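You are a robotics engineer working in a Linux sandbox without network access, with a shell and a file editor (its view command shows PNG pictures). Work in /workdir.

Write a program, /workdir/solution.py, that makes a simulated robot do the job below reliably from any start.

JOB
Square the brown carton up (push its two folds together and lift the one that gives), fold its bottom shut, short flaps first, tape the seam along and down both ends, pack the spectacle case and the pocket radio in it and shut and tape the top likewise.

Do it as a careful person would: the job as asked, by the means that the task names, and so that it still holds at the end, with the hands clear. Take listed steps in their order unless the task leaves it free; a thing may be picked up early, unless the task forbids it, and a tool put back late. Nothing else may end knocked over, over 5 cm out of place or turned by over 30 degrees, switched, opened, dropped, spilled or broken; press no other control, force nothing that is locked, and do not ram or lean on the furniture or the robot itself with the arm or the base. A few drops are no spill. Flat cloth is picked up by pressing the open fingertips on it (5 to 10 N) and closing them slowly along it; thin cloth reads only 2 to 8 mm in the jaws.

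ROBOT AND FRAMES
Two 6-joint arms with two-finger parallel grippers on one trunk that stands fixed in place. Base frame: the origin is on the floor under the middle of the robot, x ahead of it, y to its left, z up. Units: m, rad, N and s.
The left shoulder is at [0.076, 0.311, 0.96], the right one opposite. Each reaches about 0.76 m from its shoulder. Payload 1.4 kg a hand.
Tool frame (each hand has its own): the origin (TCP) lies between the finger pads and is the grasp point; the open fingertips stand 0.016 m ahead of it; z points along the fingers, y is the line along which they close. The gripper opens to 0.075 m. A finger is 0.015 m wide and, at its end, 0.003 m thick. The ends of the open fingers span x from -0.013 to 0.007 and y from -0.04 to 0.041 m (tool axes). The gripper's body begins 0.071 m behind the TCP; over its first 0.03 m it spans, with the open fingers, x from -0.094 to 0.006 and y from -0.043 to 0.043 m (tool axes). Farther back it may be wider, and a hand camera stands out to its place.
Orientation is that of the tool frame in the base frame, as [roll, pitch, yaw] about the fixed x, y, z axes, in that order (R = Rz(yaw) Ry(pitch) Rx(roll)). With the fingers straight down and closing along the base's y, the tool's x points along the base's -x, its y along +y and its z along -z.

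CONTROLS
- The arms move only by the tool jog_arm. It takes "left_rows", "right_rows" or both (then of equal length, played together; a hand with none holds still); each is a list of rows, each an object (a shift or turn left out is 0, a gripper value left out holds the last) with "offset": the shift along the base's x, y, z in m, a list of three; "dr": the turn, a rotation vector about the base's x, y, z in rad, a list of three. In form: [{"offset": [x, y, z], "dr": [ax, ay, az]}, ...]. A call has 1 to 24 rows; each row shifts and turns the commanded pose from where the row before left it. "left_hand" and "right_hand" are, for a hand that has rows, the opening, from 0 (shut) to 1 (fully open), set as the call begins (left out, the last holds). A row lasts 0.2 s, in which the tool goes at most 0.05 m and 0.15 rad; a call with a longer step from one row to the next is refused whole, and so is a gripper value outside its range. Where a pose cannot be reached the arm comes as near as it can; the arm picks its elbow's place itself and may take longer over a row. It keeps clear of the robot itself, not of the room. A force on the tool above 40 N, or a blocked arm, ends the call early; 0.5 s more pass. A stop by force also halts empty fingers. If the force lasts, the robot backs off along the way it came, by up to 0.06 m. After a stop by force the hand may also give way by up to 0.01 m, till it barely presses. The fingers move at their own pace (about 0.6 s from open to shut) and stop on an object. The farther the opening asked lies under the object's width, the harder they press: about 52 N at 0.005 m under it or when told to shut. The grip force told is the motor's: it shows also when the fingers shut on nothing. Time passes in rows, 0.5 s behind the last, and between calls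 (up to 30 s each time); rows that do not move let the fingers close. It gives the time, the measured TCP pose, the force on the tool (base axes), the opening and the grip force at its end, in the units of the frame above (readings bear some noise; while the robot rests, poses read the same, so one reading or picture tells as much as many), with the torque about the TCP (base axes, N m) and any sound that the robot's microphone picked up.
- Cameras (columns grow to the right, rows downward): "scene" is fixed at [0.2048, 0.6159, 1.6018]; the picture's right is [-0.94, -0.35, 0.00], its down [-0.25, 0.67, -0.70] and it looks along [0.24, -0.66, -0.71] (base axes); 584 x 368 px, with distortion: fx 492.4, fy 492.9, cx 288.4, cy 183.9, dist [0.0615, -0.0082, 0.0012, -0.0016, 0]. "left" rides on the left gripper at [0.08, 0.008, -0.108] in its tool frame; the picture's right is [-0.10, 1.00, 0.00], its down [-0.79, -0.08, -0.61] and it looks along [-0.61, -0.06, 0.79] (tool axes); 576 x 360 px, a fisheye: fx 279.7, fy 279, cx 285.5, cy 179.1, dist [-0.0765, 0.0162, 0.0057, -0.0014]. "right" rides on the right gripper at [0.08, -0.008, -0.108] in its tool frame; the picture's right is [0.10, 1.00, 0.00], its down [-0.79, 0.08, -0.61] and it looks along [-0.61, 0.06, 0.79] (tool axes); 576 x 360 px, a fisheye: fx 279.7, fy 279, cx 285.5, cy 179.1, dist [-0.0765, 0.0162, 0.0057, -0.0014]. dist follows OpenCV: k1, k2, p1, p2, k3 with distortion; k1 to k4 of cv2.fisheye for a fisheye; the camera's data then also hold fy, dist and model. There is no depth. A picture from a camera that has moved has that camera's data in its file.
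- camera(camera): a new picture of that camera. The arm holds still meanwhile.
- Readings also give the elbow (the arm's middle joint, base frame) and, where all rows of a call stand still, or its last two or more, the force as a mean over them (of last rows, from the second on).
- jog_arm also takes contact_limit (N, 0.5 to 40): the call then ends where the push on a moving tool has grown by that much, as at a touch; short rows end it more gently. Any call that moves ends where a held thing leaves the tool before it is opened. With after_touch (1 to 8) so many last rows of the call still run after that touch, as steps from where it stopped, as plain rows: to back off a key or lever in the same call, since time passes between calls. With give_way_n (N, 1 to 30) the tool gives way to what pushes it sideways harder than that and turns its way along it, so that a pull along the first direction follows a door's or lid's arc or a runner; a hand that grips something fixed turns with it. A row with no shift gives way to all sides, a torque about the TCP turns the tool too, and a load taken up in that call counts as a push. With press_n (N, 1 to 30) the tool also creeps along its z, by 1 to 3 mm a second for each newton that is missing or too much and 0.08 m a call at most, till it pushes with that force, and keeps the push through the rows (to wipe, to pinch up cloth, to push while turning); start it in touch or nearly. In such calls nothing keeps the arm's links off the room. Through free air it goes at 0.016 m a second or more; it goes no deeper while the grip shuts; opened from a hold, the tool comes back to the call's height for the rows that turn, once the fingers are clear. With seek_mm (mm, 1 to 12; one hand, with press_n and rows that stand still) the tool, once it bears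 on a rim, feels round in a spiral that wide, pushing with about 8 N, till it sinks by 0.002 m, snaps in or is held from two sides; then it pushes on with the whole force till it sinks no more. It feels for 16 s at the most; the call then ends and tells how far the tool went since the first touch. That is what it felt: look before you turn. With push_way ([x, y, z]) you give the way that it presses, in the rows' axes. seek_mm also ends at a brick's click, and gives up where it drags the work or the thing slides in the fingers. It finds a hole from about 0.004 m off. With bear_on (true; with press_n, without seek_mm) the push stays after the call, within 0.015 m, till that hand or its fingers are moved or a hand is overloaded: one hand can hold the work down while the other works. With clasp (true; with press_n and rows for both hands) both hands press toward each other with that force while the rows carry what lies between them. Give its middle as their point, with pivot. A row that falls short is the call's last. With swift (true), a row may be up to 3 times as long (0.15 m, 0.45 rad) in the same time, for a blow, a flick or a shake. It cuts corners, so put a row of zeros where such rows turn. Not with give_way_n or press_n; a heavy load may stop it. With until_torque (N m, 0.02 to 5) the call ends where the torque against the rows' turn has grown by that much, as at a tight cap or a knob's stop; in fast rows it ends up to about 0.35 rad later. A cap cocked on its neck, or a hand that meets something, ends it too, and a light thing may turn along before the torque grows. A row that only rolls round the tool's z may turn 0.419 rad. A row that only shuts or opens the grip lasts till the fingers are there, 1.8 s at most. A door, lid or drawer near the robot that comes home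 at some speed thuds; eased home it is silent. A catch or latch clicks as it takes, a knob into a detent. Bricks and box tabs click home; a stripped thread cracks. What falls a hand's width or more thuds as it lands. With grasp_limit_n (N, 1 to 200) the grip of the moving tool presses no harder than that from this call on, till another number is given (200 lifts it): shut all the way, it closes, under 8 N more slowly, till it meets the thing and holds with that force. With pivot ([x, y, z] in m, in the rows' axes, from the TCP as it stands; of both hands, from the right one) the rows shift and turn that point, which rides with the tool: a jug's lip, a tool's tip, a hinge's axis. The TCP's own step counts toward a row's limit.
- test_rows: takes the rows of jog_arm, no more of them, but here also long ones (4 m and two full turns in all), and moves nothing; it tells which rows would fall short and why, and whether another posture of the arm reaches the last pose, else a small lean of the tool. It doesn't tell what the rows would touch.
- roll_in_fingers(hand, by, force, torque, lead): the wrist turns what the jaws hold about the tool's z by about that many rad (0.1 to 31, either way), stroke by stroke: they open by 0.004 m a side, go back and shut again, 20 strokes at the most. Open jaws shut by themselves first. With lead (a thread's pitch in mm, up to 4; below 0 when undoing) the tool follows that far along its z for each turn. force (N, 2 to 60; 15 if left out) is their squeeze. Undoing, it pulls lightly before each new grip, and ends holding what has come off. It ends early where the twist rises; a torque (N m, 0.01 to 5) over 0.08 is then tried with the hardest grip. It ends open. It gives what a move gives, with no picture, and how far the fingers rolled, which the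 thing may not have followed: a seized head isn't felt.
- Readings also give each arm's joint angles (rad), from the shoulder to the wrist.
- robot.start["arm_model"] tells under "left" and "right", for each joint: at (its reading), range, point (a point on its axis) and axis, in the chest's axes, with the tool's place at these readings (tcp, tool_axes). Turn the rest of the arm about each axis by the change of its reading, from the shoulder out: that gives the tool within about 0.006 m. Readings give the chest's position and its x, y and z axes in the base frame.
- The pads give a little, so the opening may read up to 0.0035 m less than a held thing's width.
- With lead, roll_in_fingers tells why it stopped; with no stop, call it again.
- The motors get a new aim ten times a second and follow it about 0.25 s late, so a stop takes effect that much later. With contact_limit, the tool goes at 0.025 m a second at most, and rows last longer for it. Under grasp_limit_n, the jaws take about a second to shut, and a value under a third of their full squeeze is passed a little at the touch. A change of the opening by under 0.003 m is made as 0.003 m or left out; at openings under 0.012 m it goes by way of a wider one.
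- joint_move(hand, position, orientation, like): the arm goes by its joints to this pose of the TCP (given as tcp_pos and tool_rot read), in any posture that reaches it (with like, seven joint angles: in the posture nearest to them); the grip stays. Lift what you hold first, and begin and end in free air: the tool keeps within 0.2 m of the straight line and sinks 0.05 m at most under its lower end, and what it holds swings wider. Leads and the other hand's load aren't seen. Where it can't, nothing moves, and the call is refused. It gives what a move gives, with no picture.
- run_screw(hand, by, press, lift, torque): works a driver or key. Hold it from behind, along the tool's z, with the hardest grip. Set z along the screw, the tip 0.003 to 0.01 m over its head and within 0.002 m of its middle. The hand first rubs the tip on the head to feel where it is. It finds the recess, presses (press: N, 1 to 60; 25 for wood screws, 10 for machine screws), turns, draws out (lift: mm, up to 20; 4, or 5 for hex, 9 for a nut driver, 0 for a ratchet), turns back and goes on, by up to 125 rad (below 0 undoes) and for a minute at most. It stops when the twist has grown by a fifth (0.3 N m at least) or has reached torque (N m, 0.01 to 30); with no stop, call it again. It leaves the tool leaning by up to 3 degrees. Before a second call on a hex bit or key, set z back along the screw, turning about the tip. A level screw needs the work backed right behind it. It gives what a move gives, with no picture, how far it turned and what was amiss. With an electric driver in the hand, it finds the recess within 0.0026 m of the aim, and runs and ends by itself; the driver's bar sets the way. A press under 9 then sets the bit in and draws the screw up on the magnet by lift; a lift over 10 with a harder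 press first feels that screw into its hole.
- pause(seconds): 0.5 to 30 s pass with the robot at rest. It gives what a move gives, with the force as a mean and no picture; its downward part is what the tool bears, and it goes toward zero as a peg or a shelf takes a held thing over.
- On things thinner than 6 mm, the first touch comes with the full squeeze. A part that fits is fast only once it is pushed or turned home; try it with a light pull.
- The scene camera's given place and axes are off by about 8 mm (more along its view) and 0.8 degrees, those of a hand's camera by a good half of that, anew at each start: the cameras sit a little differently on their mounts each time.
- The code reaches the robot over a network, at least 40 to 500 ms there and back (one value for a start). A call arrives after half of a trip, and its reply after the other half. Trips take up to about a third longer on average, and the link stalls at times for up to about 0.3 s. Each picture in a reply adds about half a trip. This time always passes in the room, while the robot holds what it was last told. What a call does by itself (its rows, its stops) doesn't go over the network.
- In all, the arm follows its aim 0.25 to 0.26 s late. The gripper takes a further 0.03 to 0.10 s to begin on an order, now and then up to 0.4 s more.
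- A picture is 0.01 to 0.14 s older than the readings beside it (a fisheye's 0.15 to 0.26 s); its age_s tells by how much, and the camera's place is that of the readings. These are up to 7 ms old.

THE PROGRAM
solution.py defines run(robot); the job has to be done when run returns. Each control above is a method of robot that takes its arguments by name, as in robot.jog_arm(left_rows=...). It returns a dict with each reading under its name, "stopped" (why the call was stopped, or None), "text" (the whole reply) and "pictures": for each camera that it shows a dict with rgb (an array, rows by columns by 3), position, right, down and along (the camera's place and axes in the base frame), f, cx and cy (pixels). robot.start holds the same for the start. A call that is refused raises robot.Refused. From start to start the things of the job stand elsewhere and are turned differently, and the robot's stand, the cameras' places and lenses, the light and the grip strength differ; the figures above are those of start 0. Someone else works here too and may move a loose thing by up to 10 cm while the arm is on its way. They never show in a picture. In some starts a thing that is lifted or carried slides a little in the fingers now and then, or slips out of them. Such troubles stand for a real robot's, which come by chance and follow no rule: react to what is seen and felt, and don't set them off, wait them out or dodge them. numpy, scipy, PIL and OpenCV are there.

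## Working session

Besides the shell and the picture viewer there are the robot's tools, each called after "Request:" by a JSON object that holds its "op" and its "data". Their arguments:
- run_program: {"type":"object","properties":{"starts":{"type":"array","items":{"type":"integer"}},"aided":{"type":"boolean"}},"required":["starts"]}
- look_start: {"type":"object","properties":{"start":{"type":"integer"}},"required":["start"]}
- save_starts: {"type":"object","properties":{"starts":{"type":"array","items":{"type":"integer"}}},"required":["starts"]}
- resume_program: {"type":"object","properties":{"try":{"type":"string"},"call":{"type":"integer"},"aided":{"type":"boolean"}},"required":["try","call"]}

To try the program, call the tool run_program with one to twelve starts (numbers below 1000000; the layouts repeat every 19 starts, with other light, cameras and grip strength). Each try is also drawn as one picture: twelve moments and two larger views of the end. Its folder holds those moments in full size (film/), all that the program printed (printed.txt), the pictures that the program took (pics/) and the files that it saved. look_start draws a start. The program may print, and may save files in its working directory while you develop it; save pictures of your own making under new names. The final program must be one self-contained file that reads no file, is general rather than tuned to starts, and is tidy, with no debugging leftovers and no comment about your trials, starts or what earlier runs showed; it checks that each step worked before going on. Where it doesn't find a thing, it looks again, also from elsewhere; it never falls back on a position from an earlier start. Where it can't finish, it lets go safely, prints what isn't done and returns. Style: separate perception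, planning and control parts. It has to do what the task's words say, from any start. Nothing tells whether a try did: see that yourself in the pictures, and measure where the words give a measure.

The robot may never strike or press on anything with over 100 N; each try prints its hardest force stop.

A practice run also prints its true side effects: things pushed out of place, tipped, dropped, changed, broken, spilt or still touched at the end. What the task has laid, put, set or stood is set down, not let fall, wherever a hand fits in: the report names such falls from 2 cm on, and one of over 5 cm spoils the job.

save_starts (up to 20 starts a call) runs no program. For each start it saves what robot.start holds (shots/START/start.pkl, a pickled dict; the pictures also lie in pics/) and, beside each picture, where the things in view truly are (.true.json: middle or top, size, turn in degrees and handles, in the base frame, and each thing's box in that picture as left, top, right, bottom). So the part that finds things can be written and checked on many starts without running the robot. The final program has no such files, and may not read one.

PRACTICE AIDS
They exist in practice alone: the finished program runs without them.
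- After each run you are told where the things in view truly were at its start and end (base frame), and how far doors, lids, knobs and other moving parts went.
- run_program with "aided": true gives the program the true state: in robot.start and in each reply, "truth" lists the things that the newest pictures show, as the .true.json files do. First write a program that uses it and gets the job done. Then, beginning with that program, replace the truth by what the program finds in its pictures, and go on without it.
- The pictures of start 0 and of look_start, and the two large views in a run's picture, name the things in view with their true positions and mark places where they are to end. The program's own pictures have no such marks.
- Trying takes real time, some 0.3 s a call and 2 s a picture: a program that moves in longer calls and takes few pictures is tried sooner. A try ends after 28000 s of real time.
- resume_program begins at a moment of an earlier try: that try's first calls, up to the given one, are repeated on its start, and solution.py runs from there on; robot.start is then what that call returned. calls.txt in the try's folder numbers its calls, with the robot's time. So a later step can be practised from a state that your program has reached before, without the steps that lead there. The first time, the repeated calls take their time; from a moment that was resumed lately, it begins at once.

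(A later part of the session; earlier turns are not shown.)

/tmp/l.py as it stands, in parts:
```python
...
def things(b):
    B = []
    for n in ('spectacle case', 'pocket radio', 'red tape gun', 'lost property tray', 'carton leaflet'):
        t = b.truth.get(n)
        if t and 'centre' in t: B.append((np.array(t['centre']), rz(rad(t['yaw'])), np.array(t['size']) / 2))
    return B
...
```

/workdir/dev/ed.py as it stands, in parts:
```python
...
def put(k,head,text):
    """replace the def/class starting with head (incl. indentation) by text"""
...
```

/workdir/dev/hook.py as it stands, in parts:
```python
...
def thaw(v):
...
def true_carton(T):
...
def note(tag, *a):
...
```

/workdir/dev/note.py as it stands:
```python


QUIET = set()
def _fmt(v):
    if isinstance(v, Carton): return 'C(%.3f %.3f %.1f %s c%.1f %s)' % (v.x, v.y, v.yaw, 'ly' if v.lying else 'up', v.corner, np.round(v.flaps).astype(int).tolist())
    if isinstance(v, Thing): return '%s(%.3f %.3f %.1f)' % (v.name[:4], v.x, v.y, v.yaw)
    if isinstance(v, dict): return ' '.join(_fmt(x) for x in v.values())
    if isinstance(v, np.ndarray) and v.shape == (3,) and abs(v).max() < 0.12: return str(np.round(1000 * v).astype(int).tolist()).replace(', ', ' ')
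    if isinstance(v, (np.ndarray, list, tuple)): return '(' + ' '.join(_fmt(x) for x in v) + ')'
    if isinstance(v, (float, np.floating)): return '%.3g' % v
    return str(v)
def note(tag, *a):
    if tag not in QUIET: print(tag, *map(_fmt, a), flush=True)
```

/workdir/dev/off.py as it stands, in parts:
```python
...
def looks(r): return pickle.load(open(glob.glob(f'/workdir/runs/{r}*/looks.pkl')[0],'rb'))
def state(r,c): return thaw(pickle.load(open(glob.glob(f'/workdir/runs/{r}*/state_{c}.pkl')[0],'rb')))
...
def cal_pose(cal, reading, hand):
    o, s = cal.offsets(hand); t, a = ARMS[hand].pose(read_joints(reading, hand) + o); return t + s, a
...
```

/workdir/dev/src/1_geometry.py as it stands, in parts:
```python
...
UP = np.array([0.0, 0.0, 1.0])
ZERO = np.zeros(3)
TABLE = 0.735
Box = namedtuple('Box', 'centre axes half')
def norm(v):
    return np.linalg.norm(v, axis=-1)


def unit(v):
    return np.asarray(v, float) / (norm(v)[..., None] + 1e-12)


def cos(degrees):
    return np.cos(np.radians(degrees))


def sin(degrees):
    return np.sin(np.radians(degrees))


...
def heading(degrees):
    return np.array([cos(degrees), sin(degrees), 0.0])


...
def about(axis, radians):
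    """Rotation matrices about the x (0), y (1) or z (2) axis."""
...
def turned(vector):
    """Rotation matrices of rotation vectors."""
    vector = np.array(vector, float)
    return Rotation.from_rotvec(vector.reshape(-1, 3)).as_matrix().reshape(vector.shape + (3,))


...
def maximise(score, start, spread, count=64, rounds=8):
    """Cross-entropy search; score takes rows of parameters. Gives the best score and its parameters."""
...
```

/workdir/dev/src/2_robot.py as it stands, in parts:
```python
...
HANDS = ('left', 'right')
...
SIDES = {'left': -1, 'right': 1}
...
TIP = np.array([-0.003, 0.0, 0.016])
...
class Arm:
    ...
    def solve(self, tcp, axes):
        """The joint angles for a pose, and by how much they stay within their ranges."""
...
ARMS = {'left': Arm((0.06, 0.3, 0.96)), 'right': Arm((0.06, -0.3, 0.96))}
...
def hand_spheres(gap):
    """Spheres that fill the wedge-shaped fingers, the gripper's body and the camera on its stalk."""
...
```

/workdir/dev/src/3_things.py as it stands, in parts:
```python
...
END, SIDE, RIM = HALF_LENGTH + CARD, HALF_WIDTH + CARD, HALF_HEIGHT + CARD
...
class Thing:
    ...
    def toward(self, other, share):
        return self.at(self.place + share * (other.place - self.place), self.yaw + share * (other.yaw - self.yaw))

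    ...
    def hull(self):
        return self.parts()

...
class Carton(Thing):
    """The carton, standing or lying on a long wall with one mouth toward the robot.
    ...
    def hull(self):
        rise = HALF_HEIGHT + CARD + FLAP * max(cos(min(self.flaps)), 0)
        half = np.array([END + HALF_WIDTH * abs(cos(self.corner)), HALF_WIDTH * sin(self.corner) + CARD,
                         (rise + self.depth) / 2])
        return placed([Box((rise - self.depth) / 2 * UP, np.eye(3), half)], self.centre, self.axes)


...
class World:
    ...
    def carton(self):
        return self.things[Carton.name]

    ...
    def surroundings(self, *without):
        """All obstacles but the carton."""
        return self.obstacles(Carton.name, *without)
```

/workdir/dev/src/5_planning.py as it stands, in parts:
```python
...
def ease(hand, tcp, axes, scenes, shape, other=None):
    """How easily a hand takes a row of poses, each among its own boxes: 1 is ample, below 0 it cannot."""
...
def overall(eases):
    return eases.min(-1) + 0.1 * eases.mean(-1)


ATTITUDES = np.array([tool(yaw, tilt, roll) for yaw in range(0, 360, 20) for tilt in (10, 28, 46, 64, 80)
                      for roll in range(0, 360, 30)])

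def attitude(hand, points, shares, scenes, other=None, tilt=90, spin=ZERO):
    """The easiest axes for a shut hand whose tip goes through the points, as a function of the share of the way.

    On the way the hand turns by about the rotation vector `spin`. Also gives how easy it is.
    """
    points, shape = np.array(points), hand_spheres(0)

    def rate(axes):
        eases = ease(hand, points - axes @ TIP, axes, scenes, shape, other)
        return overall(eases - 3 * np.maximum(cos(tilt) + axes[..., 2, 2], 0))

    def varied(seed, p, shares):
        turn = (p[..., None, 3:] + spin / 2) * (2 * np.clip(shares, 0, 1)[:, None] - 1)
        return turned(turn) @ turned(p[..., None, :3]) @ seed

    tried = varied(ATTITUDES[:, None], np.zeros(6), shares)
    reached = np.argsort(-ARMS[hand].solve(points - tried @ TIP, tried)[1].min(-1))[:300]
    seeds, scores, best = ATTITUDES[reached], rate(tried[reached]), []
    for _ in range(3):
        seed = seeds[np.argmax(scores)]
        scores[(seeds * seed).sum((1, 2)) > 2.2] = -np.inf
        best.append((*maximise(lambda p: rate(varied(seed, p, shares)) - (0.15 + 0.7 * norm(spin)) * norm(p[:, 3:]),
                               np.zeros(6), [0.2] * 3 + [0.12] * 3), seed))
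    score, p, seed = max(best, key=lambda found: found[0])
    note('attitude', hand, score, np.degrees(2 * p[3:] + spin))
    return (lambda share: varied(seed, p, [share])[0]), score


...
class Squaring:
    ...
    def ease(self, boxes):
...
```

```bash
cd /workdir
sed -n 260,541p dev/src/5_planning.py; sed -n 616,740p dev/src/5_planning.py
```

```text
    return centre + own @ axes.T, axes @ flap @ about(1, np.radians(180 - slant))


class Upending:
    """How the left hand stands a lying carton up: by its upper flap, about its far lower edge, just above the table.

    A pinch is given by the fingers' slant in the flap's plane, their place along the flap and the flap's first bend.
    """
    GAP, BACK, REACH, PINCH = 0.044, 0.055, 0.053, (56, -0.01, 17)

    def __init__(self, carton, target, pinch=None):
        self.carton, self.target, self.pinch = carton, target, pinch

    def pose(self, share):
        """The carton's middle and axes."""
        carton, target = self.carton, self.target
        start, end = carton.place + carton.depth * carton.across, target.place - SIDE * target.across
        moved = np.interp(share, [0.1, 0.75], [0, 1])
        edge = start + moved * (end - start) + (TABLE + np.interp(share, [0, 0.1, 0.8, 1], [0, 0.018, 0.018, 0])) * UP
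        axes = yawed(carton.toward(target, moved).yaw) @ about(0, np.radians(np.interp(share, [0.03, 0.9], [90, 0])))
        return edge + axes @ [0, SIDE, carton.depth], axes

    def tool_pose(self, share, back, pinch):
        """The TCP and the tool's axes for rows of pinches; the bend also makes up for the carton's sag on the way.

        Before the pinch, at a share below 0, the open fingers are on either side of the unbent flap.
        """
        slant, side, bend = np.moveaxis(np.clip(pinch, (0, -0.05, 0), (75, 0.05, 18)), -1, 0)
        bend = bend * np.interp(share, [0, 0.3], [1, 0]) + np.interp(share, [0, 0.3, 0.85, 1], [0, 6, 8, 0])
        bent, straighter = (pinching(*self.pose(share), FAR, -angle, slant, side - back / 2, self.REACH + back)
                            for angle in (bend, 0.3 * bend))
        return (straighter if share < 0 else bent)[0], bent[1]

    def aim(self, share, back=0.0, force=ZERO):
        return Aim(*self.tool_pose(share, back, self.pinch), force, ZERO)

    def astride(self, back):
        return self.aim(-1, back)

    def ease(self, pinches, boxes, count=None):
        """How easy each of the pinches is, over the whole way or its first stations."""
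        stations = ((-1, self.BACK), (0, 0), (0.3, 0), (0.6, 0), (0.85, 0), (1, 0), (1, 0.06))[:count]
        parts = [part for number, part in enumerate(self.carton.own_parts()) if number not in (3 * FAR, 3 * FAR + 1)]
        scenes = [boxes + placed(parts, *self.pose(share)) for share, _ in stations]
        tcp, axes = (np.stack(part, 1) for part in zip(*(self.tool_pose(*at, pinches) for at in stations)))
        return overall(np.minimum(ease('left', tcp, axes, scenes, hand_spheres(self.GAP)), 1))

    def choose_pinch(self, boxes):
        score, self.pinch = maximise(lambda pinches: self.ease(pinches, boxes) - np.abs(pinches) @ [0, 4, 0.01],
                                     self.PINCH, (10, 0.015, 5), 40, 5)
        note('upending', score, self.pinch * [1, 1000, 1])
        return self


def upending_place(carton, world, target):
    """Where the lying carton can be stood up from; it stays unless that is hardly possible there."""
    def rate(there):
        easy = Upending(there, target).ease(np.array([Upending.PINCH]), world.surroundings())[0]
        return min(easy, footing(there, world) + 0.5, 0.6) - 1.5 * there.apart(carton)

    return best_place(carton, rate, [0.47, min(carton.y, -0.08), -82], [0.025, 0.04, 6], 0.35)


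class Creasing:
    """How the left hand bends a long flap in by its left corner. That takes no push, so the carton stays where it is."""
    GAP, DEEPEST, RESTING = 0.036, 62, 32

    def __init__(self, carton, wall, slant=None):
        self.carton, self.wall, self.slant = carton, wall, slant

    def tool_pose(self, angle, back, slant):
        return pinching(self.carton.centre, self.carton.axes, self.wall, angle, slant, -0.092 - back * sin(slant),
                        0.055 + back * cos(slant))

    def aim(self, angle, back=0.0, force=ZERO):
        return Aim(*self.tool_pose(angle, back, self.slant), force, ZERO)

    def choose_slant(self, boxes, other):
        stations, slants = ((0, 0.06), (0, 0), (30, 0), (self.DEEPEST, 0), (self.RESTING, 0.06)), np.arange(40, 91, 2.0)
        boxes = boxes + [part for number, part in enumerate(self.carton.parts()) if number != 3 * self.wall + 1]
        tcp, axes = (np.stack(part, 1) for part in zip(*(self.tool_pose(*at, slants) for at in stations)))
        scores = overall(ease('left', tcp, axes, [boxes] * len(stations), hand_spheres(CARD), other))
        note('creasing', scores.max(), slants[np.argmax(scores)])
        self.slant = slants[np.argmax(scores)]
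        return self


@dataclass(frozen=True, eq=False)
class Grasp:
    """How the tool sits on a kind of thing: the TCP and the tool's axes in the thing's own frame."""
    kind: type
    point: np.ndarray
    axes: np.ndarray

    BACK = 0.1

    @property
    def opening(self):
        return min(self.kind.width + 0.035, OPEN)

    def in_tool(self, points):
        return (points - self.point) @ self.axes

    def shape(self):
        """Spheres round the hand and the thing, in the tool frame."""
        spheres = self.kind.own_spheres()
        spheres[:, :3] = self.in_tool(spheres[:, :3])
        return np.vstack([hand_spheres(self.kind.width), spheres])

    def held(self, tcp, axes):
        """The thing in a hand with that pose."""
        return Held(self.kind, tcp + axes @ self.in_tool(ZERO), axes @ self.axes.T)

    def on(self, thing, up=0.0, force=ZERO):
        """The aim that holds the thing where it is, or above that."""
        return Aim(thing.centre + up * UP, thing.axes @ self.axes, force, self.in_tool(ZERO))

    def before(self, thing, back=BACK):
        """The aim from which the open fingers go straight to the thing, and from which their camera sees it."""
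        aim = self.on(thing)
        return aim.moved(-back * unit(aim.axes[:, 2] - 0.15 * UP))

    def stations(self, thing):
        """The aims before, at and after the taking of a thing."""
        return [self.before(thing), self.on(thing), self.on(thing, 0.06)]

    def skewed(self, hand, thing, boxes):
        """The grasp, turned as little as will let the hand reach a thing; the closing fingers then turn the thing.

        Also gives how easy that is.
        """
        def axes(skews):
            return turned(np.radians(skews) @ np.eye(3)[[0, 2]]) @ self.axes

        def rate(skews):
            tcp = poses_of(self.stations(thing))[0]
            eases = ease(hand, tcp, np.stack([thing.axes @ axes(skews)] * 3, 1), [boxes] * 3, hand_spheres(self.opening))
            return np.minimum(eases.min(-1), 0.55) - norm(skews) / 50

        score, skew = maximise(rate, (0, 0), (10, 10), 40, 5)
        return replace(self, axes=axes(skew)), score


CARRYINGS = [Grasp(Gun, np.array([ahead, 0, 0]), tool(0, tilt)) for ahead, tilt in ((0, 20), (0.012, 31), (0.02, 41))]
TAPING = Grasp(Gun, np.array([0.028, 0, 0.002]), tool(0, 14, 180))
RIM_PINCHES = [Grasp(Tray, np.array([along, across, 0.014]), tool(turn, tilt)) for along in (-0.108, 0.108)
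               for across in (-0.04, 0.04) for turn in (-90, 90) for tilt in (10, 18, 26, 34)]


def taking_ease(hand, grasps, thing, boxes):
    """How easily a hand takes a thing in each of the grasps."""
    tcp, axes = map(np.array, zip(*(poses_of(grasp.stations(thing)) for grasp in grasps)))
    return ease(hand, tcp, axes, [boxes] * 3, hand_spheres(grasps[0].opening)).min(-1)


class Seam:
    """The way of the tape over a standing carton, from its right end to its left.

    A station is the roller's place along the carton and above its top, and the dip of the gun's nose.
    """
    WALL, OVER, LOW = END + Gun.ROLLER_RADIUS, Gun.ROLLER_RADIUS, -0.045
    START = [(0.175, -0.01, 80), (0.155, LOW, 80), (WALL, LOW, 80), (WALL, 0.0, 80), (0.07, OVER, 79)]
    MIDDLE = [(0.03, OVER, 52), (-0.02, OVER, 40)]
    FINISH = [(-0.07, OVER, 35), (-0.11, OVER, 30), (-WALL, -0.01, 28), (-WALL, LOW, 28), (-WALL, LOW, 56)]
    HOLDS = np.array([(0, 0.012, -64, 55, 64), (0, 0.024, -57, 55, 61), (-0.015, 0.031, -58, 58, 74),
                      (-0.028, 0.033, -57, 60, 75), (-0.01, 0.031, -52, 58, 61), (-0.026, 0.038, -52, 58, 66),
                      (-0.02, 0.036, -50, 58, 60), (-0.028, 0.042, -50, 61, 68), (-0.04, 0.058, -43, 56, 57)])

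    def __init__(self, carton, grasp=TAPING):
        self.carton, self.along, self.grasp, self.aside = carton, carton.along, grasp, 0.05 * carton.across + 0.02 * UP
        self.tilt = np.interp(norm((carton.top - ARMS['left'].base) * [1, 1, 0]) + 0.3 * (carton.top[2] - 0.905),
                              [0.58, 0.7], [38, 60])

    def rolling(self, along, up, dip, push=0.0, lift=0.0):
        gun = frame(-self.carton.across, self.along * cos(dip) - UP * sin(dip))
        return Aim(self.carton.top + along * self.along + up * UP, gun @ self.grasp.axes,
                   push * self.along + lift * UP, self.grasp.in_tool(Gun.ROLLER))

    def pressing(self, up=0.0, force=ZERO):
        """The left hand's open fingers on both long flaps."""
        return Aim(self.carton.top - 0.025 * self.along + up * UP, tool(self.carton.yaw, self.tilt), force)

    def swept(self, stations):
        """Spheres round the right arm and the gun at the stations."""
        q = ARMS['right'].solve(*poses_of([self.rolling(*station) for station in stations]))[0]
        return ARMS['right'].spheres(q, self.grasp.shape()).reshape(-1, 4)

    def ease(self, boxes):
        aims = [self.rolling(*station) for station in self.START + self.MIDDLE + self.FINISH]
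        taping = ease('right', *poses_of(aims), [boxes] * len(aims), self.grasp.shape())
        pressing = ease('left', *poses_of([self.pressing(), self.pressing(0.07)]), [boxes] * 2, hand_spheres(0.05),
                        self.swept(self.START[:-1]))
        return min(taping.min(), pressing.min(), self.steadying_ease(boxes)(self.HOLDS).max() + 0.25)

    def steadying_ease(self, boxes):
        """A function that rates rows of holds on the top: the tip's place along and across, its swing, tilt and roll."""
        carton, shape = self.carton, hand_spheres(0)
        stations = ((ZERO, self.swept(self.FINISH)), (self.aside, self.swept(self.START[-1:] + self.MIDDLE)))

        def rate(holds):
            points, axes = self.holds(holds)
            eases = [ease('left', (points + shift - axes @ TIP)[:, None], axes[:, None], [boxes + carton.hull()], shape, other)
                     for shift, other in stations]
            return np.minimum(np.min(eases, 0)[:, 0], 0.9) - np.abs(holds[:, :2]) @ [3, 10]

        return rate

    def holds(self, holds):
        offsets = np.clip(holds[:, :2], [-0.055, 0], [0.055, 0.062])
        points = self.carton.top + offsets @ np.array([self.along, self.carton.across]) + 0.002 * UP
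        return points, tool(self.carton.yaw + holds[:, 2], holds[:, 3], holds[:, 4])

    def steadying(self, boxes):
        """Where the left fingertips can hold the carton down, near its middle and clear of the tape gun's finish."""
        rate = self.steadying_ease(boxes)
        score, best = maximise(rate, self.HOLDS[np.argmax(rate(self.HOLDS))], [0.02, 0.01, 8, 6, 15], 64, 8)
        points, axes = self.holds(best[None])
        note('steadying', score, best)
        return Aim(points[0], axes[0])


class Stroke(namedtuple('Stroke', 'wall side angle hold', defaults=[0])):
    """A fingertip's push on a flap: how far aside from its middle, and to which angle.

    With `hold`, the flap comes to lie on something at about that angle, and the tip then bears on it that much harder.
    """

    def angle_at(self, carton, bend):
        return min(carton.flaps[self.wall] + bend, self.angle)

    def touch(self, carton, bend, off=0.0):
        """The fingertip's place when the flap is bent by so much, and the flap's normal."""
        angle = self.angle_at(carton, bend)
        reach = np.interp(angle, [0, 50, 140], [0.064, 0.058, 0.042]) if self.wall < NEAR else 0.054
        point, normal = carton.on_flap(self.wall, angle, reach, self.side)
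        return point + off * normal, normal

    def holds(self, carton, bend):
        return self.hold > 0 and carton.flaps[self.wall] + bend > self.angle + 1

    def force(self, carton, bend):
        """The push on the flap; on an upright one it also bears down, which keeps the carton from sliding."""
        angle, normal = self.angle_at(carton, bend), self.touch(carton, bend)[1]
        push = np.interp(angle, [0, 100, 143, 154], [3, 3.5, 5, 7]) if self.wall < NEAR else 5.5
        push *= np.interp(angle - carton.flaps[self.wall], [0, 25], [0.3, 1])
        return -push * (normal + 0.25 * max(cos(angle), 0) * UP) - self.hold * self.holds(carton, bend) * UP


def full_bend(carton, strokes):
    return max(stroke.angle - carton.flaps[stroke.wall] for stroke in strokes.values())


def folding_attitude(hand, carton, strokes, boxes, other=None):
    """A hand's attitude for its stroke. Unless the other hand's spheres are given, it keeps to its half of the carton.

    A hand that is to hold a short flap leaves room for the far flap to be folded.
    """
    stroke, shares, offs = strokes[hand], (0, 0, 0.25, 0.5, 0.75, 1), (0.025, 0.004, 0.004, 0.004, 0.004, 0.004)
    if other is None:
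        axes = yawed(carton.yaw - 45 * (stroke.wall >= NEAR))
        boxes = boxes + [Box(carton.centre - SIDES[hand] * 0.096 * axes[:, 0], axes, np.array([0.1, 0.2, 0.4]))]
    bends = np.multiply(shares, full_bend(carton, {hand: stroke}))
    scenes = [boxes + carton.folded({s.wall: s.angle_at(carton, bend) for s in strokes.values()}).parts() for bend in bends]
    if stroke.hold and stroke.wall < NEAR:
        scenes[-1] += [carton.folded({FAR: angle}).parts()[3 * FAR + 1] for angle in (20, 35, 50, Creasing.DEEPEST)]
    return attitude(hand, [stroke.touch(carton, bend, off)[0] for bend, off in zip(bends, offs)], shares, scenes, other)


def easiest_strokes(carton, choices, boxes, others):
    """The first choice of strokes that is easy enough, else the easiest; and the hands' attitudes for it."""
    best = (-np.inf,)
    for strokes in choices:
        found = {hand: folding_attitude(hand, carton, strokes, boxes, others.get(hand)) for hand in strokes}
        score = min(score for _, score in found.values())
        note('strokes', list(strokes.values()), [score for _, score in found.values()])
        if score > best[0]:
            best = score, strokes, {hand: axes for hand, (axes, _) in found.items()}
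        if score > 0.7:
            break
    return best[1:]


class Packing:
    """How the left hand stands an item in the carton: toward its right end, clear of the left flap's sweep.

    The item is gripped near that end, so that the hand's camera fits in too, and leans so that the fingers do.
    """
    BERTHS = {Case: (0.03, 0.025, 10, 0.038), Radio: (0.042, -0.032, -10, 0.025), FlatRadio: (0.042, -0.034, -16, 0.025)}

    def __init__(self, kind, turn=0, tilt=41):
        self.kind, self.turn = kind, turn
        self.along, self.across, self.lean, ahead = self.BERTHS[kind]
        self.grasp = Grasp(kind, ahead * heading(turn) + max(kind.half[2] - 0.013, 0.023 - kind.half[2]) * UP, tool(turn, tilt))

    def way(self, carton):
        """The item over the flaps, within them, and in its place."""
        stations = ((self.kind.half[0] - 0.093, 0.6, 0.187), (self.along, 0.8, 0.135), (self.along, 1, 2 * CARD + 0.002))
        return [self.kind(*(carton.place + along * carton.along + share * self.across * carton.across)[:2],
                          carton.yaw + self.turn, TABLE + up, share * self.lean * cos(self.turn))
                for along, share, up in stations]

    def retaking(self, item, carton):
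        """How the hand must have an item that lies in the carton: it leans the more, the nearer that is to a wall."""
        there = self.way(carton)[-1]
        place = item.place + (there.place - item.place) @ item.along * item.along
        lean = np.degrees(np.arctan((place - carton.place) @ there.across / 0.095))
        return replace(there.at(place, there.yaw + wrap(item.yaw - there.yaw, 180)), lean=lean)

    def ease(self, stations, boxes):
        aims = [self.grasp.on(item) for item in stations]
        return ease('left', *poses_of(aims), [boxes] * len(aims), hand_spheres(self.kind.width + 0.01)).min()


PACKINGS = {kind: [Packing(kind, turn, tilt) for tilt in (39, 44, 49) for turn in (0, 180)] for kind in Packing.BERTHS}


def packing_for(item, carton, boxes):
    """The way round, and the hand's tilt, at which an item is most easily taken and stood in the carton."""
    def rate(packing):
        taking = packing.grasp.skewed('left', item, boxes + carton.hull())[1]
        return round(min(taking, packing.ease(packing.way(carton), boxes)), 2)

    note('packing for', [rate(packing) for packing in PACKINGS[type(item)]])
    return max(PACKINGS[type(item)], key=rate)


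def is_berthed(item, carton):
    """Whether an item in the carton is out of the left flap's sweep; the case must also leave room for the radio."""
    core = core_of(item)[0]
    corners = (core.centre + lattice((-1, 1), (-1, 1), 1) * core.half @ core.axes.T - carton.centre) @ carton.axes
    from_hinge = np.hypot(corners[:, 0] + HALF_LENGTH, HINGE_HEIGHT[LEFT] - corners[:, 2]).min() - item.rounding
    return from_hinge > FLAP - 0.007 and (not isinstance(item, Case) or corners[:, 1].min() - item.rounding > -0.024)


def drawing_for(item, carton, boxes):
    """The hand, and its aim as a function of the share of the way, for a fingertip that draws an item to its berth."""
    lead = 0.55 * item.half[0]
    start = item.centre + lead * np.sign(item.along @ carton.along) * item.along + item.half[2] * UP
    goal = carton.place + carton.axes @ [HALF_LENGTH - item.half[0] + lead, 1.2 * Packing.BERTHS[type(item)][1], start[2]]
    stations = ((0, 0.14), (0, 0.07), (0, 0.004), (1, 0.004), (1, 0.07), (1, 0.14))
    points, shares = [start + share * (goal - start) + up * UP for share, up in stations], [at[0] for at in stations]
    found = {hand: attitude(hand, points, shares, [boxes + carton.parts()] * len(points)) for hand in HANDS}
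    hand = max(HANDS, key=lambda hand: found[hand][1])
    return hand, lambda share: Aim(start + share * (goal - start), found[hand][0](share))


def nominal_packing(world):
    return Carton(max(0.43, world.front + 0.1), -0.13, -55, lying=False, shut=True)


def packing_place(carton, world, content=0.0):
    """Where the open carton is within easy reach of the left hand, and out of its way as it takes the items."""
    boxes, liked = world.surroundings(), nominal_packing(world)
    packings = [(item, packing_for(item, liked, world.surroundings(item.name))) for item in world.items]
    q = ARMS['left'].solve(*poses_of([aim for item, packing in packings for aim in packing.grasp.stations(item)]))[0]
    taking = ARMS['left'].spheres(q, hand_spheres(OPEN))

    def rate(there):
        reach = min(packing.ease(packing.way(there), boxes) for _, packing in packings)
        clear = (box_distance(taking[..., :3], there.hull()) - taking[..., 3]).min() / 0.04
        away = 1.5 * norm(there.place - liked.place) + 0.005 * abs(there.yaw - liked.yaw)
        return min(reach, clear, footing(there, world), 1) - away

    return best_place(carton, rate, [liked.x, liked.y - 0.02, liked.yaw], [0.03, 0.05, 10], content)


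def pinch_for(trays, world):
    """The pinch on its rim that slides the tray most easily between these places, and how easy that is."""
    here, boxes, eases = world.things[Tray.name], world.obstacles(Tray.name, Case.name, Radio.name), []
    for tray in trays:
        items = [box for item in world.items for box in here.carries(item, tray).hull()]
        eases.append(taking_ease('left', RIM_PINCHES, tray, boxes + items))
    eases = np.min(eases, 0)
    return RIM_PINCHES[np.argmax(np.minimum(eases, 0.7).round(2))], eases.max()


def tray_place(world):
    """Where the tray leaves room for the work and has its items within easy reach."""
    tray, work, leaflet = world.things[Tray.name], nominal_packing(world).hull(), world.things[Leaflet.name].hull()
    squaring = Squaring(squaring_place(world.without(Tray.name, Case.name, Radio.name)))
    backing = ARMS['left'].spheres(squaring.postures('left')[0], hand_spheres(0))

    def clearance(there):
        return min(plan_distance(there.hull()[0], box) for box in world.carton.hull() + leaflet)

    def rate(there):
        reach = min(taking_ease('left', [packing.grasp for packing in PACKINGS[type(item)]], tray.carries(item, there),
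                                work + leaflet).max() for item in world.items)
        inside = min(there.x - world.front - 0.1, world.left - there.y - 0.11, max(tray.x, world.front + 0.2) - there.x)
        way = min(clearance(tray.toward(there, share)) for share in (0.2, 0.5, 1)) - min(clearance(tray), 0.02)
        moving = min(pinch_for([tray, there], world)[1] + 0.4, inside / 0.02 + 1, way / 0.005 + 1.2)
        laden = there.hull() + [box for item in world.items for box in tray.carries(item, there).hull()]
        free = min((box_distance(backing[..., :3], laden) - backing[..., 3]).min() / 0.04 + 0.4,
                   plan_distance(there.hull()[0], work[0]) / 0.07)
        return min(reach + 0.3, free, moving, 1) - 1.5 * there.apart(tray)

    return best_place(tray, rate, [tray.x - 0.02, tray.y + 0.06, tray.yaw], [0.03, 0.05, 10], 0.45)
```

```bash
cd /workdir; cat dev/off.py | head -40; cat dev/ed.py; sed -n 1,125p dev/src/1_geometry.py | grep -E "^def |^class |^[A-Z_, ]+ =" 
```

```text
# offline: all src + hook helpers
import sys,glob,pickle,json,time
OFFLINE=1
for f in sorted(glob.glob('/workdir/dev/src/*.py'))+['/workdir/dev/note.py','/workdir/dev/hook.py']: exec(compile(open(f).read(),f,'exec'))
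def looks(r): return pickle.load(open(glob.glob(f'/workdir/runs/{r}*/looks.pkl')[0],'rb'))
def state(r,c): return thaw(pickle.load(open(glob.glob(f'/workdir/runs/{r}*/state_{c}.pkl')[0],'rb')))
from PIL import Image
def views_of(r, look):
    """rebuild the View objects of a logged look"""
    d = glob.glob(f'/workdir/runs/{r}*/')[0]; files = sorted(glob.glob(d + 'pics/*.png'), key=lambda f: int(os.path.basename(f).split('_')[0]))
    calls = [l.split() for l in open(d + 'calls.txt') if l.strip().endswith('camera')]; calls = [int(c[0]) for c in calls]
    files = [f for f in files if int(os.path.basename(f).split('_')[0]) > 0]
    of = dict(zip(calls[::-1], files[::-1])); cal = thaw(look['cal']); out = []
    for raw in look['views']:
        f = of[raw['call']] if raw['call'] else d + 'pics/000_%s.png' % raw['name']
        assert raw['name'] in f, (f, raw['name'], raw['call'])
        pic = dict(raw['lens'], rgb=np.array(Image.open(f).convert('RGB'))); J = {h: read_joints(raw['reading'], h) for h in HANDS}
        v = View(raw['name'], pic, J.get(raw['name']), np.vstack([ARMS[h].spheres(J[h], raw['shapes'][h]) for h in HANDS]), raw['tint']); v.raw = raw; v.file = f
        out.append(cal.correct(v))
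    return out, cal
def cal_pose(cal, reading, hand):
    o, s = cal.offsets(hand); t, a = ARMS[hand].pose(read_joints(reading, hand) + o); return t + s, a
def draw(view, things, scale=2, screens=(), reach=4):
    I = cv2.resize(view.lens['rgb'][..., ::-1], None, fx=scale, fy=scale, interpolation=cv2.INTER_CUBIC)
    for th, col in zip(things, ((255, 255, 0), (255, 0, 255), (0, 255, 255))):
        B = th.parts(); m = edge_marks(B)
        for p in view.project(mark_points(B, *m[:2])):
            if abs(p).max() < 2000: cv2.circle(I, tuple(np.round(scale * (p + .5) - .5).astype(int)), 0, col)
    if things and reach:
        for p in match_outline(view, things[0], edge_marks(core_of(things[0])), list(screens), reach).pixels: cv2.circle(I, tuple(np.round(scale * (p + .5) - .5).astype(int)), 1, (0, 255, 0))
    return I
import re,glob
def F(k): return glob.glob('/workdir/dev/src/%d_*.py'%k)[0]
def sub(k,a,b,n=1):
    f=F(k); s=open(f).read(); assert a in s,(f,a); open(f,'w').write(s.replace(a,b,n))
def put(k,head,text):
    """replace the def/class starting with head (incl. indentation) by text"""
    f=F(k); L=open(f).read().split('\n'); i=[n for n,l in enumerate(L) if l.startswith(head)]; assert len(i)==1,(head,i); i=i[0]
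    ind=len(head)-len(head.lstrip()); j=i+1
    while j<len(L) and (not L[j].strip() or len(L[j])-len(L[j].lstrip())>ind): j+=1
    while not L[j-1].strip(): j-=1
    new=text.strip('\n').split('\n') if text.strip() else []
    if not new:
        while j<len(L) and not L[j].strip(): j+=1
    open(f,'w').write('\n'.join(L[:i]+new+L[j:]))
def before(k,head,text):
    f=F(k); s=open(f).read(); assert s.count('\n'+head)==1,(head,s.count('\n'+head))
    open(f,'w').write(s.replace('\n'+head,'\n'+text.strip('\n')+('\n\n' if head.startswith(' ') else '\n\n\n')+head))
class Trouble(Exception):
UP = np.array([0.0, 0.0, 1.0])
ZERO = np.zeros(3)
TABLE = 0.735
def norm(v):
def unit(v):
def cos(degrees):
def sin(degrees):
def wrap(degrees, period=360):
def heading(degrees):
def bearing(v):
def about(axis, radians):
def yawed(degrees):
def turned(vector):
def turn_between(a, b):
def frame(z, x):
def tool(yaw, tilt, roll=0):
def span(low, high):
def placed(boxes, origin, axes):
def box_distance(points, boxes):
def plan_distance(a, b):
def sphere_distance(points, spheres):
```

```bash
cd /workdir/dev; cp -r src /tmp/src_087; cat > /tmp/e.py <<'E'
from ed import *
put(5,'def attitude(','''
def purchase(axes, ways):
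    """How well the shut fingertips hold on surfaces in these directions: 1 on their pads, 0 on their slippery shells."""
    facing = (ways * (axes @ unit(np.array([0.06, 0.0, 1.0])))).sum(-1)
    return (23 - np.degrees(np.arccos(np.clip(facing, -1, 1)))) / 12


def attitude(hand, points, shares, scenes, other=None, ways=None, spin=ZERO):
    """The easiest axes for a shut hand whose tip goes through the points, as a function of the share of the way.

    If it can, the tip keeps a hold on surfaces in the directions `ways`. On its way the hand turns by about the
    rotation vector `spin`. Also gives how easy it is.
    """
    points, shape = np.array(points), hand_spheres(0)

    def rate(axes):
        easy = overall(ease(hand, points - axes @ TIP, axes, scenes, shape, other))
        return easy if ways is None else easy + np.clip(np.minimum(purchase(axes, ways).min(-1), 2 * easy), 0, 1)

    def varied(seed, p, shares):
        turn = (p[..., None, 3:] + spin / 2) * (2 * np.clip(shares, 0, 1)[:, None] - 1)
        return turned(turn) @ turned(p[..., None, :3]) @ seed

    tried = varied(ATTITUDES[:, None], np.zeros(6), shares)
    margins = ARMS[hand].solve(points - tried @ TIP, tried)[1].min(-1)
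    holding = 0 if ways is None else purchase(tried, ways).min(-1) > 0
    reached = np.argsort(-margins - holding)[:300]
    seeds, scores, best = ATTITUDES[reached], rate(tried[reached]), []
    for _ in range(3):
        seed = seeds[np.argmax(scores)]
        scores[(seeds * seed).sum((1, 2)) > 2.2] = -np.inf
        best.append((*maximise(lambda p: rate(varied(seed, p, shares)) - (0.15 + 0.7 * norm(spin)) * norm(p[:, 3:]),
                               np.zeros(6), [0.2] * 3 + [0.12] * 3), seed))
    score, p, seed = max(best, key=lambda found: found[0])
    note('attitude', hand, score, np.degrees(2 * p[3:] + spin), '' if ways is None else purchase(varied(seed, p, shares), ways).min())
    return (lambda share: varied(seed, p, [share])[0]), score
''')
E
PYTHONPATH=. python /tmp/e.py; cat > /tmp/t.py <<'E'
exec(open('/workdir/dev/off.py').read())
W=state('087_start34',498)['job']['world']; boxes=W.surroundings()
def ev(tag,way,carton,spins,apart=END):
    shares, offs = (0, 0, 0.25, 0.5, 0.75, 1, 1), (0.035, 0.005, 0.005, 0.005, 0.005, 0.005, 0.035)
    scenes=[way(carton,s)[2]+boxes for s in shares]; out=tag
    for h in HANDS:
        pts=np.array([way(carton,s)[0]+SIDES[h]*(apart+o)*heading(way(carton,s)[1]) for s,o in zip(shares,offs)]); ways=np.array([-SIDES[h]*heading(way(carton,s)[1]) for s in shares])
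        for w,sp in [(None,spins[0])]+[(ways,s) for s in spins]:
            f,sc=attitude(h,pts,shares,scenes,ways=w,spin=sp); A=np.array([f(s) for s in shares])
            out+=' | %s e%.2f p%.1f'%(h[0]+('-' if w is None else '+'),ease(h,pts-A@TIP,A,scenes,hand_spheres(0)).min(),purchase(A,ways).min())
    print(out)
def shift(a,b,up,**k):
    c=Carton(*a,**k); t=Carton(*b,**k); L=c.yaw>-24
    ev('%s->%s %+.3f'%(a,b,up),lambda c,s:(c.toward(t,s).centre+up*UP,c.toward(t,s).yaw-90*L,c.toward(t,s).hull()),c,[ZERO,np.radians(t.yaw-c.yaw)*UP],SIDE if L else END)
def tip(a):
    def way(carton, share):
        tilt = 90 * share
        axes = carton.axes @ about(0, -np.radians(tilt))
        rise = max(SIDE * sin(t) + carton.depth * cos(t) for t in (tilt, tilt * share ** 0.6))
        rise += np.interp(share, [0, 0.06, 0.6, 1], [0, 0.018, 0.01, 0])
        middle = carton.place + 0.04 * share * carton.across + (TABLE + rise) * UP
        return middle - 0.025 * axes[:, 1], carton.yaw, [Box(middle, axes, np.array([END, SIDE, carton.depth]))]
    c=Carton(*a,lying=False,flaps=(90,)*4); ev('tip %s'%(a,),way,c,[-np.pi/2*c.along])
if __name__=='__main__':
  t0=time.time()
  S=dict(lying=False,shut=True)
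  for up in (0,0.018):
    shift((.43,-.12,-54),(.42,-.13,-80),up,**S)
    shift((.42,-.125,-84),(.5,-.08,-38),up,flaps=(90,90,30,30),**S)
    shift((.49,-.095,-40),(.5,-.137,-65),up,flaps=(90,)*4,**S)
    shift((.47,-.1,-50),(.5,-.08,-38),up,flaps=(90,90,30,30),**S)
    shift((.47,-.1,-15),(.5,-.08,-38),up,flaps=(90,)*4,**S)
  shift((.42,-.13,-80),(.47,-.11,-42),-.015,lying=False,flaps=(90,90,30,30))
  shift((.47,-.11,-42),(.43,-.12,-78),-.015,lying=False,flaps=(90,)*4)
  for up in (-.052,-.01): shift((.52,-.13,-97),(.47,-.1,-85),up)
  tip((.43,-.12,-78)); tip((.45,-.12,-74)); tip((.43,-.12,-86)); print(time.time()-t0)
E
python /tmp/t.py
```

```text
(0.43, -0.12, -54)->(0.42, -0.13, -80) +0.000 | l- e1.20 p-1.9 | l+ e1.20 p-1.9 | l+ e1.20 p-1.7 | r- e1.20 p-2.4 | r+ e1.20 p-2.4 | r+ e1.20 p-2.6
(0.42, -0.125, -84)->(0.5, -0.08, -38) +0.000 | l- e1.20 p-1.9 | l+ e1.20 p-1.9 | l+ e1.20 p-2.1 | r- e0.58 p-3.4 | r+ e0.58 p-3.4 | r+ e0.58 p-3.4
(0.49, -0.095, -40)->(0.5, -0.137, -65) +0.000 | l- e1.20 p-2.0 | l+ e1.20 p-2.0 | l+ e1.20 p-2.4 | r- e0.73 p-3.4 | r+ e0.73 p-3.4 | r+ e0.72 p-3.4
(0.47, -0.1, -50)->(0.5, -0.08, -38) +0.000 | l- e1.20 p-2.3 | l+ e1.20 p-2.3 | l+ e1.20 p-2.2 | r- e0.58 p-3.4 | r+ e0.58 p-3.4 | r+ e0.56 p-3.4
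(0.47, -0.1, -15)->(0.5, -0.08, -38) +0.000 | l- e1.20 p-2.3 | l+ e1.20 p-2.3 | l+ e1.20 p-2.5 | r- e1.20 p-1.7 | r+ e1.20 p-1.7 | r+ e1.20 p-1.7
(0.43, -0.12, -54)->(0.42, -0.13, -80) +0.018 | l- e1.20 p-1.9 | l+ e1.20 p-1.9 | l+ e1.20 p-1.7 | r- e1.20 p-2.7 | r+ e1.20 p-2.7 | r+ e1.20 p-2.6
(0.42, -0.125, -84)->(0.5, -0.08, -38) +0.018 | l- e1.20 p-1.9 | l+ e1.20 p-1.9 | l+ e1.20 p-2.1 | r- e0.56 p-3.4 | r+ e0.56 p-3.4 | r+ e0.60 p-3.4
(0.49, -0.095, -40)->(0.5, -0.137, -65) +0.018 | l- e1.20 p-2.9 | l+ e1.20 p-2.9 | l+ e1.20 p-1.9 | r- e0.76 p-3.3 | r+ e0.76 p-3.3 | r+ e0.76 p-3.4
(0.47, -0.1, -50)->(0.5, -0.08, -38) +0.018 | l- e1.20 p-2.3 | l+ e1.20 p-2.3 | l+ e1.20 p-2.2 | r- e0.62 p-3.4 | r+ e0.62 p-3.4 | r+ e0.58 p-3.4
(0.47, -0.1, -15)->(0.5, -0.08, -38) +0.018 | l- e1.20 p-2.3 | l+ e1.20 p-2.3 | l+ e1.20 p-2.6 | r- e1.20 p-1.9 | r+ e0.85 p0.4 | r+ e1.20 p-1.7
(0.42, -0.13, -80)->(0.47, -0.11, -42) -0.015 | l- e1.20 p-1.7 | l+ e1.20 p-1.7 | l+ e1.20 p-2.1 | r- e0.88 p-3.0 | r+ e0.88 p-3.0 | r+ e0.82 p-3.1
(0.47, -0.11, -42)->(0.43, -0.12, -78) -0.015 | l- e1.20 p-1.8 | l+ e1.20 p-1.8 | l+ e1.20 p-2.1 | r- e0.93 p-3.1 | r+ e0.93 p-3.1 | r+ e0.93 p-3.1
(0.52, -0.13, -97)->(0.47, -0.1, -85) -0.052 | l- e1.20 p-1.9 | l+ e1.20 p-1.9 | l+ e1.20 p-2.4 | r- e1.20 p-1.7 | r+ e1.20 p-1.7 | r+ e1.20 p-2.3
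(0.52, -0.13, -97)->(0.47, -0.1, -85) -0.010 | l- e1.20 p-1.8 | l+ e0.69 p1.0 | l+ e0.69 p1.0 | r- e1.20 p-2.5 | r+ e1.20 p-2.5 | r+ e1.20 p-2.3
tip (0.43, -0.12, -78) | l- e1.20 p-1.7 | l+ e1.18 p0.8 | r- e1.19 p-2.7 | r+ e1.19 p-2.7
tip (0.45, -0.12, -74) | l- e1.20 p-1.6 | l+ e1.13 p0.8 | r- e1.20 p-2.7 | r+ e1.20 p-2.7
tip (0.43, -0.12, -86) | l- e1.20 p-1.1 | l+ e1.08 p1.0 | r- e1.20 p-2.5 | r+ e1.20 p-2.5
33.977532625198364
```

```bash
cd /workdir; cat > /tmp/a.py <<'E'
exec(open('/workdir/dev/off.py').read())
for d in sorted(glob.glob('/workdir/runs/08[0-8]*')):
    try: L=pickle.load(open(d+'/looks.pkl','rb'))
    except: continue
    for k,l in enumerate(L):
        if l['by'][:2]!=['approach','clasp'] or k+1>=len(L) or L[k+1]['by'][:2]==['approach','clasp']: continue
        w=thaw(l['world']); c=w.carton; n=thaw(L[k+1]['world']); 
        if n.things.get('carton') is None: continue
        t=n.carton; o=true_carton(l['truth']); o2=true_carton(L[k+1]['truth'])
        if 'c' not in o or 'c' not in o2: continue
        packed=c.shut and not w.items and c.flaps[0]>60 and l['call']>480
        if not packed and l['by'][2]!='tip_over': continue
        cal=thaw(l['cal']); s=''
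        for h in HANDS:
            A=cal_pose(cal,l['views'][0]['reading'],h)[1]; s+=' %s'%((-SIDES[h]*c.along)@A)[:2].round(2)
        mid=heading((c.yaw+t.yaw)/2+90)
        print(d.split('/')[-1],l['by'][2],'yaw %.0f>%.0f'%(c.yaw,t.yaw),s,'across want %.0f got %.0f'%(1000*(t.place-c.place)@mid,1000*(o2['c']-o['c'])@mid),'z%.3f'%o2['c'][2])
E
python /tmp/a.py
```

```text
080_start16 shift yaw -41>-38  [-0.02 -0.74] [0.91 0.02] across want 4 got -1 z0.782
081_start9 shift yaw -82>-47  [-0.26  0.36] [-0.16  0.61] across want 56 got 64 z0.782
082_start19 tip_over yaw -75>-74  [ 0.05 -0.75] [ 0.78 -0.34] across want 40 got 46 z0.813
082_start19 shift yaw -78>-38  [ 0.61 -0.55] [0.65 0.42] across want 84 got 66 z0.782
082_start23 tip_over yaw -76>-76  [ 0.23 -0.68] [0.57 0.65] across want 39 got 47 z0.813
082_start23 shift yaw -85>-39  [-0.3   0.32] [0.7  0.29] across want 72 got 21 z0.782
082_start23 shift yaw -59>-39  [0.12 0.53] [0.83 0.18] across want 52 got 34 z0.782
082_start24 tip_over yaw -77>-77  [-0.07 -0.63] [0.52 0.67] across want 39 got 40 z0.813
082_start24 shift yaw -83>-38  [-0.26  0.35] [0.71 0.27] across want 90 got -7 z0.782
082_start24 shift yaw -74>-38  [-0.13  0.43] [0.63 0.57] across want 97 got 100 z0.782
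082_start25 tip_over yaw -74>-74  [ 0.54 -0.59] [ 0.77 -0.36] across want 42 got 46 z0.813
082_start25 shift yaw -81>-38  [ 0.66 -0.53] [0.46 0.39] across want 93 got 75 z0.782
085_start27 tip_over yaw -77>-77  [-0.11 -0.65] [ 0.8  -0.27] across want 41 got 54 z0.813
085_start27 shift yaw -85>-38  [-0.29  0.33] [-0.11  0.67] across want 95 got 99 z0.782
085_start30 tip_over yaw -75>-75  [ 0.18 -0.62] [ 0.8  -0.24] across want 40 got 45 z0.813
085_start30 shift yaw -87>-38  [ 0.72 -0.33] [-0.18  0.47] across want 87 got 56 z0.782
085_start30 shift yaw -38>-38  [0.01 0.74] [0.79 0.48] across want 35 got 37 z0.782
085_start31 tip_over yaw -75>-75  [-0.12 -0.65] [ 0.77 -0.33] across want 39 got 40 z0.813
085_start31 shift yaw -81>-38  [ 0.65 -0.53] [0.69 0.27] across want 92 got 75 z0.782
085_start31 shift yaw -39>-64  [-0.02 -0.7 ] [0.67 0.62] across want -18 got -15 z0.782
085_start32 tip_over yaw -74>-74  [-0.08 -0.7 ] [ 0.8  -0.23] across want 41 got 47 z0.856
085_start32 tip_over yaw -72>-72  [ 0.17 -0.7 ] [0.84 0.05] across want 41 got 42 z0.813
085_start32 shift yaw -81>-39  [ 0.65 -0.53] [0.53 0.45] across want 97 got 85 z0.782
085_start32 shift yaw -40>-67  [-0.01 -0.69] [0.66 0.63] across want -9 got -5 z0.782
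087_start33 tip_over yaw -77>-77  [ 0.53 -0.6 ] [ 0.8  -0.25] across want 41 got 45 z0.813
087_start33 shift yaw -82>-38  [ 0.66 -0.52] [0.47 0.47] across want 89 got 79 z0.782
087_start34 tip_over yaw -78>-78  [ 0.3  -0.66] [0.55 0.65] across want 40 got 46 z0.813
087_start34 shift yaw -84>-39  [-0.28  0.34] [0.53 0.37] across want 94 got -37 z0.782
087_start34 shift yaw -82>-39  [-0.24  0.36] [0.45 0.39] across want 133 got -26 z0.782
087_start36 tip_over yaw -78>-77  [-0.04 -0.7 ] [0.4  0.74] across want 39 got 47 z0.813
087_start36 shift yaw -84>-38  [-0.27  0.35] [0.62 0.34] across want 93 got -26 z0.782
087_start36 shift yaw -71>-38  [-0.08  0.45] [0.77 0.27] across want 120 got 69 z0.782
087_start36 shift yaw -65>-38  [ 0.42 -0.63] [0.75 0.28] across want 50 got 36 z0.782
087_start37 tip_over yaw -75>-75  [ 0.07 -0.77] [ 0.81 -0.25] across want 41 got 44 z0.813
087_start37 shift yaw -84>-38  [-0.27  0.34] [0.48 0.37] across want 98 got -2 z0.782
087_start37 shift yaw -74>-38  [-0.12  0.43] [0.67 0.43] across want 101 got 73 z0.782
087_start37 shift yaw -45>-38  [ 0.06 -0.76] [0.88 0.18] across want 30 got 17 z0.782
087_start45 tip_over yaw -75>-75  [-0.02 -0.73] [ 0.8  -0.23] across want 40 got 1 z0.856
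087_start45 tip_over yaw -75>-75  [ 0.52 -0.6 ] [0.39 0.73] across want 39 got 44 z0.813
087_start45 shift yaw -91>-39  [ 0.74 -0.36] [0.52 0.39] across want 84 got 59 z0.782
087_start45 shift yaw -47>-39  [ 0.11 -0.73] [0.83 0.11] across want 29 got 13 z0.782
087_start48 tip_over yaw -74>-73  [-0.12 -0.68] [ 0.8  -0.26] across want 39 got 36 z0.813
087_start48 shift yaw -80>-38  [ 0.64 -0.54] [0.45 0.64] across want 98 got 97 z0.782
088_start34 shift yaw -80>-39  [ 0.64 -0.53] [0.58 0.39] across want 90 got 81 z0.782
```

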